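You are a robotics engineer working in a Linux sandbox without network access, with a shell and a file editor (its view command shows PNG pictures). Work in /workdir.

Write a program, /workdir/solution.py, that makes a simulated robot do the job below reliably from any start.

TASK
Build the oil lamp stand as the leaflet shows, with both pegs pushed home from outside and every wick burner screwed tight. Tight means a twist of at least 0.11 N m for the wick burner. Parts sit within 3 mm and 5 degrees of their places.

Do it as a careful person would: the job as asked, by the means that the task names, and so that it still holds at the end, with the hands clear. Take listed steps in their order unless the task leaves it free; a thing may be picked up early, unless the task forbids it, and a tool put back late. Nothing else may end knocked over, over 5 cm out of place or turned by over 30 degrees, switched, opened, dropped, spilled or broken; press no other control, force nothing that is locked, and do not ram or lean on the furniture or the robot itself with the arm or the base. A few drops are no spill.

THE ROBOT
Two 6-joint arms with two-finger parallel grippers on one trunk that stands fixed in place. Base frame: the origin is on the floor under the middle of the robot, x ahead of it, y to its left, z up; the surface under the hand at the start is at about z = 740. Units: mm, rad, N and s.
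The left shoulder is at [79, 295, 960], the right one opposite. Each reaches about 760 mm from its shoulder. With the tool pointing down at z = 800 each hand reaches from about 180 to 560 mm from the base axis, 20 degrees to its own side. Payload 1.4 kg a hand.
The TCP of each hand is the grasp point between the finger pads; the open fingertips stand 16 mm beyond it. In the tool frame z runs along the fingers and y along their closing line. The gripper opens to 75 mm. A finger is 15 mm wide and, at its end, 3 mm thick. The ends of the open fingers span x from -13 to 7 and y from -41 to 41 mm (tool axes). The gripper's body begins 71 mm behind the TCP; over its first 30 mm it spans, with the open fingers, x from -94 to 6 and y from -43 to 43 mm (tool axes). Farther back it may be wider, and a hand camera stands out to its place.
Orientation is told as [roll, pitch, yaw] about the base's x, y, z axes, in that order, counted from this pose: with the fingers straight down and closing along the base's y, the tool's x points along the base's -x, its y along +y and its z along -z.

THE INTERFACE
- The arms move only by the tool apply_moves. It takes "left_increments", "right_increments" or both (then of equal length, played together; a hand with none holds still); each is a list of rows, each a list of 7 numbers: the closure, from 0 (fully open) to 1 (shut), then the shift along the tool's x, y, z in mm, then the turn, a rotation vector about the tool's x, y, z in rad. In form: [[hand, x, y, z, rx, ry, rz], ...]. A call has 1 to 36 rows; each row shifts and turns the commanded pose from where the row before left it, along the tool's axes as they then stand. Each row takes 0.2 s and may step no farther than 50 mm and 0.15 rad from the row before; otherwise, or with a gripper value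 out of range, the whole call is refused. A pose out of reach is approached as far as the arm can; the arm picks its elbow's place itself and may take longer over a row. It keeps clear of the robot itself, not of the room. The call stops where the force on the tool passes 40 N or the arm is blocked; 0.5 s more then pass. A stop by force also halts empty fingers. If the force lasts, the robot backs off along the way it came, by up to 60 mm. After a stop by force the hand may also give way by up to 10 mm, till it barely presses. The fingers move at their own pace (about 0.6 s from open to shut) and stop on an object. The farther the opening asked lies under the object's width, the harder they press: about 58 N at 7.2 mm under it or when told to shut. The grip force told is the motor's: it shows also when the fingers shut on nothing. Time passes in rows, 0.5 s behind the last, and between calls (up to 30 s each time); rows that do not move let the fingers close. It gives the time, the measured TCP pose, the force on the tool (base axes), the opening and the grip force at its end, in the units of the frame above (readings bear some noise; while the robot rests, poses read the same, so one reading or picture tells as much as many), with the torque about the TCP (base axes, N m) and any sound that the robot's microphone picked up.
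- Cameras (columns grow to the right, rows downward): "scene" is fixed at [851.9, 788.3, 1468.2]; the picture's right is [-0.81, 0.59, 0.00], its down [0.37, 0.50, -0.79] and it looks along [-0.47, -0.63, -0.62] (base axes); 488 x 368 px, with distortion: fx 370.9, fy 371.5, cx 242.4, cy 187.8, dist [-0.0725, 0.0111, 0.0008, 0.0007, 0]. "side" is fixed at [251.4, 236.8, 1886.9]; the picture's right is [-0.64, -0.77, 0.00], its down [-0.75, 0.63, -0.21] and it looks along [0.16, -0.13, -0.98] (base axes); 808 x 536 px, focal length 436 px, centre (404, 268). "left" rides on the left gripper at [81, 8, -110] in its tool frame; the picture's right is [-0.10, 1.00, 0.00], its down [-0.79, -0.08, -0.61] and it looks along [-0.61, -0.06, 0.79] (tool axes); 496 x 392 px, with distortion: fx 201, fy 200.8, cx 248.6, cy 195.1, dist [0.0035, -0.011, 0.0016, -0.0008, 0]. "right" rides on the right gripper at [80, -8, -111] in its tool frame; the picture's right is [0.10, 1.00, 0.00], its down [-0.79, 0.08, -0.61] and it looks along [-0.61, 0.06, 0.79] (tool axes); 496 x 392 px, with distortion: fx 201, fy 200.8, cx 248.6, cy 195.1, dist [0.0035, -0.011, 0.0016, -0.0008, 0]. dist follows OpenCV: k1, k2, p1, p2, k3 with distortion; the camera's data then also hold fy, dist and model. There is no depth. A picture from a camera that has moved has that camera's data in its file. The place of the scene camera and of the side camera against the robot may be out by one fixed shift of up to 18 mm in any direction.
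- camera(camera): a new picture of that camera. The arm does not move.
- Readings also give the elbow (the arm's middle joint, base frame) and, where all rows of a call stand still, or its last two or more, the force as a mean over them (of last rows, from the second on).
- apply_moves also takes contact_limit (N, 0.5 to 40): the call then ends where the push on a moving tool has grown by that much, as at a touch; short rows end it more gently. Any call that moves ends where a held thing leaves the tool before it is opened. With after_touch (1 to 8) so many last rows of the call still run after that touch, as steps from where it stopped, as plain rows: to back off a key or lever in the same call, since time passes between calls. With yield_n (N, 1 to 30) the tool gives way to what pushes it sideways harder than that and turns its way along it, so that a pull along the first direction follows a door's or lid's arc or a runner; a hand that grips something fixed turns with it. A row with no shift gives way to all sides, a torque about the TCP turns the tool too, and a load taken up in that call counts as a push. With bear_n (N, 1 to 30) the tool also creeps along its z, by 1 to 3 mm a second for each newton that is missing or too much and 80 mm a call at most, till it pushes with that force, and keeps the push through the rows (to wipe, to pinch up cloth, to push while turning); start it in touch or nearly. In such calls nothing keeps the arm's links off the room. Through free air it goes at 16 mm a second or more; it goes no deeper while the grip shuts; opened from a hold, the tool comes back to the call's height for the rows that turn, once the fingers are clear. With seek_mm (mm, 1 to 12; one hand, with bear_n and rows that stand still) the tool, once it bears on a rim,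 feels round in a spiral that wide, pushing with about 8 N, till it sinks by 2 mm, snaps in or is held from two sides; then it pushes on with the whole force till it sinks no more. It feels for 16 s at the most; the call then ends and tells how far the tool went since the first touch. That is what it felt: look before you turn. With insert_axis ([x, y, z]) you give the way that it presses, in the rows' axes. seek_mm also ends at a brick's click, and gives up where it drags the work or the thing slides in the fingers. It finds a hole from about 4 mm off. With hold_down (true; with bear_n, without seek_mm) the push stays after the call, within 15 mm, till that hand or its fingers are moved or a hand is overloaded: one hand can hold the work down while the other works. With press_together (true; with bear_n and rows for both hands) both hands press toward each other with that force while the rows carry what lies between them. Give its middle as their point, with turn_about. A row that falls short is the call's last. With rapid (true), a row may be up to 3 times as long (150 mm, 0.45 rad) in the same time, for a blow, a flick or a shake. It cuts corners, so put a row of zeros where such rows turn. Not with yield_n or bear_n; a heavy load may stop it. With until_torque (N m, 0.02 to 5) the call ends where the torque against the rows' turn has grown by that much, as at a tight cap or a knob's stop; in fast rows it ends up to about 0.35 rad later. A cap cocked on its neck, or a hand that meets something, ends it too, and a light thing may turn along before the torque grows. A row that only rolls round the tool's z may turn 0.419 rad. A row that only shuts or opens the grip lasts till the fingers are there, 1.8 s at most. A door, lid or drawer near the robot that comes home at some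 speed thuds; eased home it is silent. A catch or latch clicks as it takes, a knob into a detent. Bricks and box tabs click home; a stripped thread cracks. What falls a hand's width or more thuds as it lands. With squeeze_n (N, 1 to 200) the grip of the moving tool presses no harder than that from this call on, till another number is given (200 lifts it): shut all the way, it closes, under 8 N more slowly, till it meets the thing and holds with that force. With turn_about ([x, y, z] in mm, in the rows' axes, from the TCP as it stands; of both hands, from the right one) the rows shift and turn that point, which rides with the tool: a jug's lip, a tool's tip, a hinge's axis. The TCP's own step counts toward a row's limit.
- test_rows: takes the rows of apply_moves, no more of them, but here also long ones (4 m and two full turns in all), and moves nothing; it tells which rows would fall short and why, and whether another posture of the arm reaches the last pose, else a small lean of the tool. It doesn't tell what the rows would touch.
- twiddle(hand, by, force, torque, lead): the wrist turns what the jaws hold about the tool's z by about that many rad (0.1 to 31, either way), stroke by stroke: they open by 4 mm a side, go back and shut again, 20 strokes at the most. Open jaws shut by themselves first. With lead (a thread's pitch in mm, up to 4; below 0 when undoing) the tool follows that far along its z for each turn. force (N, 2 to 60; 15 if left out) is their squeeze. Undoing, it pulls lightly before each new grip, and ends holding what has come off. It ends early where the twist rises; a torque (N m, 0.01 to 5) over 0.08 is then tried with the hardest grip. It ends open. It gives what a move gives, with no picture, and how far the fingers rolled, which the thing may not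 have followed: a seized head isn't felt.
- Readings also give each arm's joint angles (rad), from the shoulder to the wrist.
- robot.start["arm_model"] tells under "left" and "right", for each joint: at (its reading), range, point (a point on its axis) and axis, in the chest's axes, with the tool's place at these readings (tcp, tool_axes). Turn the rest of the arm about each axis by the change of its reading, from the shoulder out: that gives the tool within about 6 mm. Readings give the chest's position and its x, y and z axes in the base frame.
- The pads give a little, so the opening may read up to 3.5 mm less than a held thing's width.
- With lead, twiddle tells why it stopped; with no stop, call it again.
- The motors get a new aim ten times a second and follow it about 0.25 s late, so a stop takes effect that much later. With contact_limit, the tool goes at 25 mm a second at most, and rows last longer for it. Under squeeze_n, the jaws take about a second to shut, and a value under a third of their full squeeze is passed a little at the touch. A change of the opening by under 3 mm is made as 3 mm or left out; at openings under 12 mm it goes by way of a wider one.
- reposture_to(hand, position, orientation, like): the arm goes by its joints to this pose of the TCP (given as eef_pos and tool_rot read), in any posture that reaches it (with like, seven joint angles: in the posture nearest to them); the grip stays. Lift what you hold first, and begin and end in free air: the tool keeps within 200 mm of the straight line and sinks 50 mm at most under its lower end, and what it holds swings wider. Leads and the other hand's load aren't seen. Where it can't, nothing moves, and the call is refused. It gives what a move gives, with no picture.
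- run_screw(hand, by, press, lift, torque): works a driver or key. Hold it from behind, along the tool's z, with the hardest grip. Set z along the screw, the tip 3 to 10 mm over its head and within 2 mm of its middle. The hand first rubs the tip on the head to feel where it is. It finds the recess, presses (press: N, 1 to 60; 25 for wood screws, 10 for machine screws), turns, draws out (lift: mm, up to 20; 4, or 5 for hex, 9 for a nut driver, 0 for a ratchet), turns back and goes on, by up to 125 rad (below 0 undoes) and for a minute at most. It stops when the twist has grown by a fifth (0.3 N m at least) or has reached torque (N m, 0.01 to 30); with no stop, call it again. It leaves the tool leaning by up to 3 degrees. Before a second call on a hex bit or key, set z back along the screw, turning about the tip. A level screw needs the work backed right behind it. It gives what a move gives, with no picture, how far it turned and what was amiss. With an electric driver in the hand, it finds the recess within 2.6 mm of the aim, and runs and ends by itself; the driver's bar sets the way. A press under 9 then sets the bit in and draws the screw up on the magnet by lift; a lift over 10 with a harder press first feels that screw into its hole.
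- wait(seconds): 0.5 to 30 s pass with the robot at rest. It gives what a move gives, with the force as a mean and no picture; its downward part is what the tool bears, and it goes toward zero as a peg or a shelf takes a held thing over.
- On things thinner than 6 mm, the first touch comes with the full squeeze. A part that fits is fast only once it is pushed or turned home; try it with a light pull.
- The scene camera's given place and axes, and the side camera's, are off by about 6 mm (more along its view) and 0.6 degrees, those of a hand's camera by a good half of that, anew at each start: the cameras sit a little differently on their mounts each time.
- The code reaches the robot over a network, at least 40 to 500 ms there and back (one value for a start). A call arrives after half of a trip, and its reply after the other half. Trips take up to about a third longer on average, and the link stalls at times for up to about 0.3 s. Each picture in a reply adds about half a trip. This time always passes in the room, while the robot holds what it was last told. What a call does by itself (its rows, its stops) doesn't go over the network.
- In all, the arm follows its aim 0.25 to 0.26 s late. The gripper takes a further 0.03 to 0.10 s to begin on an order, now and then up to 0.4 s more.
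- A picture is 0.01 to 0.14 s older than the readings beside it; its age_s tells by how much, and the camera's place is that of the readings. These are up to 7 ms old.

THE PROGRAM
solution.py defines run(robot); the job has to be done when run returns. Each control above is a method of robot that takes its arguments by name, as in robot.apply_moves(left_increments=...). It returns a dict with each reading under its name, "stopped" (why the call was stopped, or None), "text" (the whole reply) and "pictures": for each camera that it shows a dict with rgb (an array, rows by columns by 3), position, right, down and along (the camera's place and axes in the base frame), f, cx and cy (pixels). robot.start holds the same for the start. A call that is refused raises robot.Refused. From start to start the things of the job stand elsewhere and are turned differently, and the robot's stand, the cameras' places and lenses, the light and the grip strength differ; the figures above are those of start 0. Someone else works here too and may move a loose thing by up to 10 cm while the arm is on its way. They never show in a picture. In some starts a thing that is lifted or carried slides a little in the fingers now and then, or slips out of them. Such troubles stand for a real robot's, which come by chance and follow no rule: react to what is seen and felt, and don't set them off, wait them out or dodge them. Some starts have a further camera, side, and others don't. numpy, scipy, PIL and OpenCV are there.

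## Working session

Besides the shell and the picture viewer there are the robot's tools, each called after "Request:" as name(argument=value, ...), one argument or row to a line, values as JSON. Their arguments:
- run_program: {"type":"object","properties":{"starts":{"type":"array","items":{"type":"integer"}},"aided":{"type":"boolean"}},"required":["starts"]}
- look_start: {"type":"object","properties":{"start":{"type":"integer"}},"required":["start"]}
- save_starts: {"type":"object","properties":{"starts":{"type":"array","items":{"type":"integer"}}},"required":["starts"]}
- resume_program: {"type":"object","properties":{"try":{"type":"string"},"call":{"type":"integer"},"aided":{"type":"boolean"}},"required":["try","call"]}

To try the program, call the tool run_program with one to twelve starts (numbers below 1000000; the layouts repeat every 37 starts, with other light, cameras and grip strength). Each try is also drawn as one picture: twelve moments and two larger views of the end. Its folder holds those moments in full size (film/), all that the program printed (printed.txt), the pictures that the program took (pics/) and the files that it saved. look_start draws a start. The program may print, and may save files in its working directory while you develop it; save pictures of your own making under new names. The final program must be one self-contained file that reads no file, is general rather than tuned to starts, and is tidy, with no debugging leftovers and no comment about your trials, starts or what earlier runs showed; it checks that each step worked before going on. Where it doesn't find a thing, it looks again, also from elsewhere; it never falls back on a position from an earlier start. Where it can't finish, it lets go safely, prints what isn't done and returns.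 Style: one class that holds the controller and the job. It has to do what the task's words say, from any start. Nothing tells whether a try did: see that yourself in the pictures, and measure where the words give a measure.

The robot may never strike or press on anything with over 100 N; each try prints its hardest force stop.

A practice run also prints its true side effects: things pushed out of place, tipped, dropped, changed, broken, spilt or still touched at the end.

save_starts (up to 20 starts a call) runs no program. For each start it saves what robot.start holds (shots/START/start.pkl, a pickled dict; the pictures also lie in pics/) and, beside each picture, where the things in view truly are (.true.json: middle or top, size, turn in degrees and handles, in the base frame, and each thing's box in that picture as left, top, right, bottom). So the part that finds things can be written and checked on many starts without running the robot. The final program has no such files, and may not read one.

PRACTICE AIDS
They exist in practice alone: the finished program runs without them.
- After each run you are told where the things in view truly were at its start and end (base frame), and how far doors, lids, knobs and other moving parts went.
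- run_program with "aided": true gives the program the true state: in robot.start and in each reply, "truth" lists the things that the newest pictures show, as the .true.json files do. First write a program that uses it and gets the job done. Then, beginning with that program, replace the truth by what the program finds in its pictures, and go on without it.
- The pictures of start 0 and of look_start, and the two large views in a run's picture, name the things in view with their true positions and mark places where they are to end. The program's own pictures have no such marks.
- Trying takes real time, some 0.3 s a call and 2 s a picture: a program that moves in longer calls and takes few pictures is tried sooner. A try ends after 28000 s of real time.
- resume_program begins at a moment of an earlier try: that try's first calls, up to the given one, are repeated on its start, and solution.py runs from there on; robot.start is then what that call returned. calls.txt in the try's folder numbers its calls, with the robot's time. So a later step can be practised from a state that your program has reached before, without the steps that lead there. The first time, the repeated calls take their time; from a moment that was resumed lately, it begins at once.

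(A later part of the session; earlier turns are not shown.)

```bash
cd /workdir && ls && wc -l src/*.py dev/job.py && cat build.sh
```

```text
__pycache__
build.sh
crop.sh
dev
ed.py
kin0.py
m.sh
mont.py
pics
py
runs
shots
solution.py
src
st.py
start0
v
   479 src/a_geo.py
   303 src/b_see.py
   417 src/c_est.py
   234 src/d_mov.py
   404 src/e_grip.py
   441 src/f_job.py
  2278 dev/job.py
  4556 total
#!/bin/sh
cd /workdir; cat src/[a-z]_*.py > dev/job.py
```

```bash
cd /workdir && cat src/a_geo.py
```

```text
"""Builds the oil lamp stand of the leaflet with two arms and their hand cameras.

Edge models of the parts are fitted to every picture. One Kalman filter holds the
poses of all parts and the errors of both arms, so that a held part can be brought
over its seat by sight. Units are mm, rad, N and s; poses are 4 x 4 matrices.
"""
import contextlib
import itertools

import cv2
import numpy as np
from scipy import ndimage
from scipy.linalg import block_diag
from scipy.optimize import linear_sum_assignment
from scipy.sparse import csgraph
from scipy.spatial.transform import Rotation

X, Y, Z = np.eye(3)
TABLE = 740.0
CLOTH = 2.3  # what is seen of the table lies this far above what carries the parts


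class Record:
    """A bundle of named values."""

    def __init__(self, **fields):
        vars(self).update(fields)


# ---------------------------------------------------------------- rigid motion

def unit(vector):
    return vector / np.maximum(np.linalg.norm(vector, axis=-1, keepdims=True), 1e-9)


def skew(vector):
    return np.tensordot(vector, np.cross(np.eye(3)[:, None], np.eye(3)), 1).swapaxes(-1, -2)


def pose(rotation=np.eye(3), place=(0, 0, 0)):
    place = np.asarray(place, float)
    result = np.zeros(np.broadcast_shapes(rotation.shape[:-2], place.shape[:-1]) + (4, 4))
    result[..., :3, :3], result[..., :3, 3], result[..., 3, 3] = rotation, place, 1
    return result


def shift(place):
    return pose(place=place)


def spin(vector):
    vector = np.asarray(vector, float)
    angle = np.linalg.norm(vector, axis=-1)[..., None, None]
    cross = skew(unit(vector))
    return pose(np.eye(3) + np.sin(angle) * cross + (1 - np.cos(angle)) * cross @ cross)


def turns(count):
    return spin(np.arange(count)[:, None] * 2 * np.pi / count * Z)


def inverse(frame):
    back = frame[..., :3, :3].swapaxes(-1, -2)
    return pose(back, -(back @ frame[..., :3, 3:])[..., 0])


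def apply(frame, points):
    return points @ frame[..., :3, :3].swapaxes(-1, -2) + frame[..., None, :3, 3]


def nudged(frame, step):
    """The frame shifted by step[:3] and turned about its own origin by step[3:]."""
    return pose(spin(step[..., 3:])[..., :3, :3] @ frame[..., :3, :3],
                frame[..., :3, 3] + step[..., :3])


def difference(frame, origin):
    """The step that takes origin to frame."""
    turn = Rotation.from_matrix(frame[:3, :3] @ origin[:3, :3].T).as_rotvec()
    return np.r_[frame[:3, 3] - origin[:3, 3], turn]


def between(start, end):
    """Poses on the straight way from one pose to another, without the first."""
    step = difference(end, start)
    count = int(np.linalg.norm(step * [1, 1, 1, 200, 200, 200]) / 8) + 2
    return nudged(start, np.linspace(0, 1, count)[1:, None] * step)


def lever(offset):
    """Maps a step of one frame to the step of a frame that rides on it at this offset."""
    result = np.eye(6)
    result[:3, 3:] = -skew(offset)
    return result


def twice(rotation):
    return np.kron(np.eye(2), rotation)


def spread(along, about):
    """A covariance from the standard deviations of a shift and of a turn."""
    return np.diag(np.r_[np.broadcast_to(along, 3), np.broadcast_to(about, 3)] ** 2.0)


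def ramp(value, low, high):
    return np.clip((value - low) / (high - low), 0, 1)


# ---------------------------------------------------------------- the arms

DOWN = spin(np.pi * Y)
SQUARE = np.array([0, 0, 0.5, 0.5, 0.5, 0]) * np.pi  # posture in which the next two are given
PIVOTS = np.array([[0, 0, -41], [20, 0, 0], [20, 0, 264], [265, 0, 324], [265, 0, 250],
                   [265, 0, 214.7]])
TOOL = shift([221, 0, 83.7]) @ DOWN
LOWEST = np.array([-2.583, -1.536, 0.035, -1.536, 0.035, -2.059])
HIGHEST = np.array([3.019, 2.059, 3.054, 1.536, 3.107, 2.059])
STIFFNESS = np.array([80, 80, 80, 10, 10, 10]) * 1e3  # N mm for one radian
STICTION = np.array([6, 20, 18, 14, 10, 11]) * 1e-3  # lag that friction leaves in each joint
SWEEP = np.array([450, 450, 400, 250, 200, 130])  # about how far the hand goes for one radian
OPENING = 75.0


def shoulder(side):
    return np.array([60.0, 300.0 * side, 960.0])


def joint_axes(side):
    return np.array([-side * Z, Y, Y, Y, side * X, side * Z])


def links(side, joints):
    """How each of the six links is displaced from the square posture."""
    turns = shift(PIVOTS) @ spin((joints - SQUARE)[..., None] * joint_axes(side)) @ shift(-PIVOTS)
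    frames = [shift(shoulder(side))]
    for index in range(6):
        frames.append(frames[-1] @ turns[..., index, :, :])
    return np.stack(frames[1:], -3)


def forward(side, joints):
    return links(side, joints)[..., 5, :, :] @ TOOL


def jacobian(side, joints):
    frames = links(side, joints)
    axes = (frames[..., :3, :3] @ joint_axes(side)[..., None])[..., 0]
    reach = (frames[..., 5:, :, :] @ TOOL)[..., :3, 3] - apply(frames, PIVOTS[:, None])[..., 0, :]
    return np.concatenate([np.cross(axes, reach), axes], -1).swapaxes(-1, -2)


def backward(side, tool):
    """Joint angles for tool poses; NaN where the arm is too short."""
    wrist = apply(tool, np.array([[-44, 0, -166.3]]))[..., 0, :] - shoulder(side)
    swing = np.arctan2(wrist[..., 1], wrist[..., 0])
    hand = spin(-swing[..., None] * Z) @ tool @ DOWN
    pitch = np.arctan2(hand[..., 0, 2], hand[..., 2, 2])
    out = np.hypot(wrist[..., 0], wrist[..., 1]) - 20 + 74 * np.sin(pitch)
    up = wrist[..., 2] + 74 * np.cos(pitch)
    upper, fore = 264.0, np.hypot(245, 60)
    cosine = (out ** 2 + up ** 2 - upper ** 2 - fore ** 2) / (2 * upper * fore)
    bend = np.arccos(np.where(np.abs(cosine) < 1, cosine, np.nan))
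    lift = np.arctan2(out, up) - np.arctan2(fore * np.sin(bend), upper + fore * np.cos(bend))
    elbow = bend + np.arctan2(60, 245)
    return np.stack([-side * swing, lift, elbow, pitch - lift - elbow + np.pi,
                     np.pi / 2 - side * np.arcsin(np.clip(hand[..., 1, 2], -1, 1)),
                     side * np.arctan2(hand[..., 1, 0], hand[..., 1, 1])], -1)


def sag(joints):
    """The lever of the hand's weight about each joint, in units of half a metre."""
    _, lift, elbow, wrist, roll, _ = np.moveaxis(joints, -1, 0)
    pitch = lift + elbow + wrist - np.pi
    hand = (74 + 66 * np.sin(roll)) * np.sin(pitch)
    fore = hand - 245 * np.sin(lift + elbow) + 60 * np.cos(lift + elbow)
    return np.stack([0 * lift, fore - 264 * np.sin(lift), fore, hand,
                     -66 * np.cos(pitch) * np.cos(roll), 0 * lift], -1) / 500


def aimed(place, heading, tilt):
    """A tool pose that closes level, faces the heading and leans forward by the tilt."""
    heading, tilt = np.asarray(heading, float), np.asarray(tilt, float)
    return shift(place) @ spin(heading[..., None] * Z) @ spin(-tilt[..., None] * Y) @ DOWN


def rows_between(tools):
    """The shifts and turns, in the tool's axes, from each of these poses to the next."""
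    steps = inverse(tools[:-1]) @ tools[1:]
    return np.column_stack([steps[:, :3, 3], Rotation.from_matrix(steps[:, :3, :3]).as_rotvec()])


# ---------------------------------------------------------------- shapes

OUTLINE, RIM, CREASE, SHEET = range(4)


def edge_rows(points, along, first, second, sort):
    """Samples of an edge: place, direction, the normals of its two faces, and its sort."""
    return np.column_stack([*(np.broadcast_to(part, points.shape)
                              for part in (points, along, first, second)),
                            np.full(len(points), sort)])


def line(start, end, first, second, sort=OUTLINE):
    start, end = np.asarray(start, float), np.asarray(end, float)
    length = np.linalg.norm(end - start)
    points = start + np.linspace(1, length - 1, max(2, int(length / 2)))[:, None] * unit(end - start)
    return Record(edges=edge_rows(points, unit(end - start), first, second, sort))


def ring(centre, radius, normal, sort=OUTLINE, arc=(0, 2 * np.pi), slope=0.0):
    count = int(max(16, radius * (arc[1] - arc[0]) / 2))
    first = X if abs(normal[2]) > 0.5 else Z
    angles = np.linspace(*arc, count, endpoint=False)[:, None]
    out = np.cos(angles) * first + np.sin(angles) * np.cross(normal, first)
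    return Record(edges=edge_rows(centre + radius * out, np.cross(normal, out),
                                  unit(normal + slope * out), out * np.sign(radius), sort))


def block(length, width, low, high, foot=True):
    half, centre = np.array([length, width, high - low]) / 2, (low + high) / 2 * Z
    edges = []
    for along, first, second in ((X, Y, Z), (Y, X, Z), (Z, X, Y)):
        for one, two in itertools.product((first, -first), (second, -second)):
            middle = centre + half * (one + two)
            if foot or two[2] >= 0:
                edges.append(line(middle - half * along, middle + half * along, one, two).edges)
    return Record(edges=np.concatenate(edges), solid=np.r_[centre, half, 0],
                  hulls=[centre + half * np.array(list(itertools.product((-1, 1), repeat=3)))])


def drum(radius, low, high, foot=True, slope=0.0, waist=0.0):
    rings = [ring(high * Z, radius, Z, slope=slope)] + [ring(low * Z, radius, -Z)] * foot
    return Record(edges=np.concatenate([each.edges for each in rings]), wall=(radius - waist, low, high),
                  solid=np.r_[(low + high) / 2 * Z, radius, radius, (high - low) / 2, 1],
                  hulls=[apply(turns(12), np.array([[radius, 0, low], [radius, 0, high]])).reshape(-1, 3)])


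def slot(centre, length, width):
    half = np.array([length, width, 0]) / 2
    sides = [line(centre + half * (out - along), centre + half * (out + along), Z, out, RIM)
             for out, along in ((X, Y), (-X, Y), (Y, X), (-Y, X))]
    return Record(edges=np.concatenate([each.edges for each in sides]))


def crescent(half=2.0):
    arcs = [ring(height * Z + half * face, radius, face, arc=arc) for face in (Y, -Y)
            for height, radius, arc in ((161.5, 22, (0.9, 5.4)), (169, -16.5, (-1.9, 1.9)))]
    corners = np.array([arc.edges[np.linspace(0, len(arc.edges) - 1, 7).astype(int), :3] for arc in arcs[:2]])
    slices = [corners[:, at:at + 2].reshape(4, 3) for at in range(6)]
    return Record(edges=np.concatenate([each.edges for each in arcs]), solid=np.r_[158 * Z, 22, half, 19, 0],
                  hulls=[np.concatenate([each, each * [1, -1, 1]]) for each in slices])


def shape(colour, *pieces):
    edges = np.concatenate([piece.edges for piece in pieces])
    solids = np.array([piece.solid for piece in pieces if hasattr(piece, "solid")])
    cells = np.floor(edges[:, :3] / 6)
    return Record(colour=colour, edges=edges, solids=solids,
                  hulls=[hull for piece in pieces for hull in getattr(piece, "hulls", [])],
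                  walls=[piece.wall for piece in pieces if hasattr(piece, "wall")],
                  skin=edges[np.unique(cells, axis=0, return_index=True)[1], :3])


POST_AT = 178.0
LAMPS_AT = {-125.0: "green", -48.0: "yellow", 48.0: "yellow", 125.0: "green"}
LAMP = drum(22, 0, 41.5), drum(9, 41.5, 52, foot=False)
SHAPES = {
    "base": shape("walnut", block(420, 100, 0, 30),
                  *(slot(x * X + 30 * Z, 24.8, 36.6) for x in (-POST_AT, POST_AT))),
    "rail": shape("beech", block(404, 56, 0, 18), ring(18 * Z, 7.2, Z, RIM),
                  *(slot(x * X + 18 * Z, 20.8, 22.8) for x in (-POST_AT, POST_AT)),
                  *(ring(x * X + 18 * Z, 22.8, Z, RIM) for x in LAMPS_AT)),
    "post": shape("walnut", block(24, 36, 0, 70), block(20, 22, 70, 112, foot=False),
                  *(ring(10 * out + 96.3 * Z, 4.2, out, RIM) for out in (X, -X))),
    "peg": shape("beech", drum(4, 0, 30), block(16, 16, 30, 52)),
    "green": shape("green", *LAMP),
    "yellow": shape("yellow", *LAMP),
    "burner": shape("yellow", drum(15, 0, 13.6, slope=0.3), drum(3.2, 20, 35, foot=False)),
    "chimney": shape("glass", drum(19, 0, 62.3, waist=1.3)),
    "finial": shape("warm", drum(7, 0, 128), crescent()),
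}

ROUND = ("green", "yellow", "burner", "chimney")
COUNTS = {"base": 1, "rail": 1, "post": 2, "finial": 1, "green": 2, "yellow": 2, "burner": 4, "peg": 2,
          "chimney": 4}

# One finger in the tool frame, with y counted from its gripping face.
FINGER = np.array([[-75, 0, -60], [-34.9, 1, -20.6], [-19.2, 0, -2.2], [-7.9, -0.4, 9.2],
                   [6, -0.4, 10.3], [6, 2.1, 9.8], [6, 6.4, -15.2], [5.8, 15.6, -36.3],
                   [7, 22.9, -57.7], [7.3, 22.6, -68.1], [-4, 19, -82], [-50, 19, -85]])


def on_fingers(points, gap):
    return [(points + gap / 2 * Y) * [1, side, 1] for side in (1, -1)]


def finger_shape(gap):
    edges = []
    for side, corners in zip((1, -1), on_fingers(FINGER, gap)):
        for index, out in ((1, -Y), (2, -Y), (4, Z), (5, Y), (6, Y), (7, Y), (8, Y)):
            edges.append(line(corners[index], corners[index + 1], X, out * [1, side, 1], SHEET))
    return shape("black", *edges)


def finger_skin():
    """Points on the surface of one finger, as centres and radii."""
    heights, rear, thick = np.array([[14.5, 6, -3, -11, -20, -30, -40, -51, -63],
                                     [-9, -15, -23, -31, -40, -52, -66, -96, -96],
                                     [3, 3.5, 4.5, 7, 11, 15, 20, 25, 25]])
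    return np.array([(x, y, z, 0) for z, back, wide in zip(heights, rear, thick)
                     for x in np.linspace(6, back, 2 + int(-back / 14)) for y in (0, wide)])


FINGER_SKIN = finger_skin()
# Balls that enclose the hand (tool frame) and the links (square posture): centre and radius.
HAND_BALLS = np.array([*itertools.product((-86, -66, -46, -26, -6), (-32, -11, 11, 32), [-75], [13]),
                       *itertools.product([-44], [0], (-100, -125, -150, -175), [32]),
                       *itertools.product((-4, 12, 28, 44, 60), [0], [-118], [11]),
                       (-82, 0, -96, 19), (79, -8, -116, 18), (79, 8, -116, 18)])
LINK_BALLS = {1: np.array([[20, 0, 90, 50], [20, 0, 180, 50], [20, 0, 264, 55]]),
              2: np.array([[75, 0, 324, 45], [140, 0, 324, 42], [205, 0, 324, 42]]),
              3: np.array([[265, 0, 324, 45], [265, 0, 270, 42], [335, 0, 250, 48]])}
SHELF = shape("black", block(328, 854, 791, 860)), np.eye(4)
TRUNK = [SHELF] + [(shape("black", drum(75, -100, -20)), shift(shoulder(side))) for side in (1, -1)]


def solids_of(bodies):
    """The boxes and cylinders of (shape, pose) pairs, ready for ray and distance tests."""
    rows = [(frame, solid) for form, frame in bodies for solid in form.solids]
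    frames = np.array([frame for frame, _ in rows]).reshape(-1, 4, 4)
    sizes = np.array([solid for _, solid in rows]).reshape(-1, 7)
    return Record(into=shift(-sizes[:, :3]) @ inverse(frames), half=sizes[:, None, 3:6],
                  round=sizes[:, 6] > 0)


def distance(points, solids):
    """Signed distance of each point from the nearest solid."""
    nearest, columns = np.full(len(points), 1e3, np.float32), np.ascontiguousarray(points.T, np.float32)
    for into, half, is_round in zip(np.float32(solids.into), np.float32(solids.half[:, 0]), solids.round):
        x, y, z = np.abs(into[:3, :3] @ columns + into[:3, 3:])
        x, y = (np.sqrt(x * x + y * y) - half[0], np.float32(-1e3)) if is_round else (x - half[0], y - half[1])
        z = z - half[2]
        outside = np.sqrt(np.maximum(x, 0) ** 2 + np.maximum(y, 0) ** 2 + np.maximum(z, 0) ** 2)
        nearest = np.minimum(nearest, outside + np.minimum(np.maximum(np.maximum(x, y), z), 0))
    return nearest


def hidden(points, eye, solids):
    """Which points have a solid between them and the eye."""
    start = apply(solids.into, points)
    way = apply(solids.into, eye[None]) - start + 1e-9
    half = solids.half - 0.4
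    one, two = (-half - start) / way, (half - start) / way
    enter, leave = np.minimum(one, two).max(-1), np.maximum(one, two).min(-1)
    flat = (way[..., :2] ** 2).sum(-1)
    middle = -(start[..., :2] * way[..., :2]).sum(-1) / flat
    chord = np.sqrt(np.maximum(
        middle ** 2 - ((start[..., :2] ** 2).sum(-1) - half[..., 0] ** 2) / flat, 0))
    chord[~solids.round] = np.inf
    enter, leave = np.maximum(enter, middle - chord), np.minimum(leave, middle + chord)
    return ((leave > np.maximum(enter, 0)) & (enter < 1)).any(0)


def visible_edges(form, eye):
    """Rows of place, direction, outward normal and sort for an eye in the shape's frame."""
    rows = form.edges
    sight = unit(eye - rows[:, :3])
    first, second = (sight * rows[:, 6:9]).sum(1), (sight * rows[:, 9:12]).sum(1)
    sort = rows[:, 12].copy()
    out = rows[:, 9:12] * np.where(sort == RIM, -1, 1)[:, None]
    out += rows[:, 6:9] * (sort == OUTLINE)[:, None]
    keep = np.where(sort == RIM, first > 0.15, (np.maximum(first, second) > 0.02) | (sort == SHEET))
    crease = (sort == OUTLINE) & (first > 0) & (second > 0)
    keep &= ~(crease & (np.minimum(first, second) < 0.12))
    sort[crease], sort[sort == SHEET] = CREASE, OUTLINE
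    result = [np.column_stack([rows[:, :6], out, sort])[keep]]
    for (radius, low, high), side in itertools.product(form.walls, (1, -1)):
        if np.hypot(*eye[:2]) > 1.2 * radius:
            angle = np.arctan2(eye[1], eye[0]) + side * np.arccos(radius / np.hypot(*eye[:2]))
            out = np.cos(angle) * X + np.sin(angle) * Y
            points = radius * out + np.arange(low + 1, high - 0.5, 2)[:, None] * Z
            result.append(np.column_stack([points, np.tile(np.r_[Z, out, OUTLINE], (len(points), 1))]))
    return np.concatenate(result)


# ---------------------------------------------------------------- grips

PINCH = np.array([-1, 0, 8])  # the point of the tool that takes hold
TILTS = np.radians([*range(-180, 180, 10), 45, 53, 56, 65])  # finer where the arm is stretched far


def hand_balls(gap):
    fingers = [np.column_stack([points, FINGER_SKIN[:, 3]]) for points in on_fingers(FINGER_SKIN[:, :3], gap)]
    return np.concatenate([*fingers, HAND_BALLS])


def grips(kind, *families):
    """Tool poses that fit on a part, from rows of the closing line's frame, width, place and cost."""
    result, part = [], solids_of([(SHAPES[kind], np.eye(4))])
    for (turn, width, place, cost), tilt in itertools.product(families, TILTS):
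        frame = shift(place) @ spin(np.radians(turn)) @ aimed((0, 0, 0), 0, tilt) @ shift(-PINCH)
        shut, wide = hand_balls(width + 1.5), hand_balls(min(width + 10, OPENING))
        balls = np.concatenate([shut, *(wide + [0, 0, -back, 2] for back in (0, 10, 20, 30))])
        if (distance(apply(frame, balls[:, :3]), part) > balls[:, 3]).all():
            result.append(Record(frame=frame, width=width, cost=cost))
    return result


def pushes():
    """Tool poses in which the shut fingertips touch the end of a peg."""
    result, peg, balls = [], solids_of([(SHAPES["peg"], np.eye(4))]), hand_balls(0)
    for tilt in range(-90, 91, 15):
        frame = aimed(52 * Z, 0, np.radians(tilt)) @ shift([-4 * np.sign(tilt), 0, -12])
        while (distance(apply(frame, balls[:, :3]), peg) < balls[:, 3]).any():
            frame = shift(0.5 * Z) @ frame
        result.append(Record(frame=frame, width=0, cost=abs(abs(tilt) - 60) / 30))
    return result


GRIPS = {kind: grips(kind, *families) for kind, families in {
    "rail": [(heading * Z, 56, [-x, 0, 11], heading / 90 + (145 - x) / 50)
             for heading in (0, 180) for x in (145, 120, 95)],
    "post": [(0 * Z, 36, 48 * Z, 0), (90 * Z, 24, 48 * Z, 0),
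             (0 * Z, 22, 88 * Z, 0.6), (90 * Z, 20, 88 * Z, 0.6)],
    "peg": [(0 * Z, 16, [x, 0, z], abs(x) / 5 + (z - 42) / 10) for x in (-3.5, -1.5, 1.5, 3.5) for z in (42, 47)]
           + [(turn * X, 52, [0, 2.5, 26], 3) for turn in (90, -90)],
    "green": [(0 * Z, 44, 24 * Z, 0), (0 * Z, 44, 32 * Z, 0.4), (0 * Z, 44, 40 * Z, 1.5), (0 * Z, 18, 54.2 * Z, 4)],
    "burner": [(0 * Z, 30, 10 * Z, 0), (0 * Z, 30, 12.5 * Z, 0.5)],
    "chimney": [(0 * Z, 38, 34 * Z, 0), (0 * Z, 38, 48 * Z, 0.4), (0 * Z, 38, 57 * Z, 1.5)],
    "finial": [(heading * Z, 14, z * Z, abs(z - 90) / 60) for heading in range(0, 180, 15) for z in (65, 90, 112)],
}.items()}
GRIPS["yellow"], GRIPS["push"] = GRIPS["green"], pushes()
# Far from the robot, the rail is taken by the wood between two of its recesses.
GRIPS["rail"] += [Record(frame=aimed([-86.5, 0, 17], heading, np.radians(tilt)) @ shift(-PINCH), width=36, cost=4)
                  for heading in (-np.pi / 2, np.pi / 2) for tilt in (15, 25, 35)]
SYMMETRIES = {kind: turns(24 if kind in ROUND else 4 if kind in ("peg", "push") else 2)
              for kind in {*SHAPES, *GRIPS}}


def rests(kind):
    """The ways in which a part can stand or lie on a level top, about its middle."""
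    lying = {"post": [(12, 0), (18, 90)], "peg": [(8, 0)], "green": [(22, 0)], "yellow": [(22, 0)],
             "burner": [(15, 0)], "chimney": [(19, 0)], "finial": [(7, 90)]}.get(kind, [])
    middle = SHAPES[kind].skin[:, 2].max() / 2
    poses = [shift(52 * Z) @ spin(np.pi * X) if kind == "peg" else np.eye(4)]
    poses += [shift(height * Z) @ spin(np.pi / 2 * Y) @ spin(np.radians(roll) * Z) @ shift(-middle * Z)
              for height, roll in lying]
    upright = turns(24)[:1 if kind in ROUND else 24 // len(SYMMETRIES[kind])]
    return [upright @ poses[0]] + [turns(16) @ each for each in poses[1:]]


RESTS = {kind: rests(kind) for kind in SHAPES}


def leaflet():
    """The seats of the parts, step by step.

    A seat is a frame on an earlier seat. A part that comes along the seat's z enters it
    at the height "rim", and the hand that brings it leaves it at the height "short".
    A seat yields to a touch by "give", and leaves its part so much "play" sideways.
    """
    def seat(kind, on, frame, rim, short=0.0, give=0.0, play=0.4):
        return Record(kind=kind, on=on, frame=frame, rim=rim, short=short, give=give, play=play,
                      thing=None, done=False)

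    base = seat("base", None, np.eye(4), 0)
    posts = [seat("post", base, shift([end * POST_AT, 0, 8]), 22) for end in (-1, 1)]
    rail = seat("rail", base, shift(78 * Z), 42)
    pegs = [seat("peg", post, shift([-20 * end, 0, 96.3]) @ spin(end * np.pi / 2 * Y), 30, 12, 8)
            for end, post in zip((-1, 1), posts)]
    lamps = [seat(colour, rail, shift([x, 0, 6]), 12) for x, colour in LAMPS_AT.items()]
    return [[base], posts, [rail], pegs, lamps,
            [seat("burner", lamp, shift(42.3 * Z), 9.7, 6.2) for lamp in lamps],
            [seat("chimney", lamp, shift(42 * Z), 14, play=2) for lamp in lamps],
            [seat("finial", rail, shift(6 * Z), 12)]]
```

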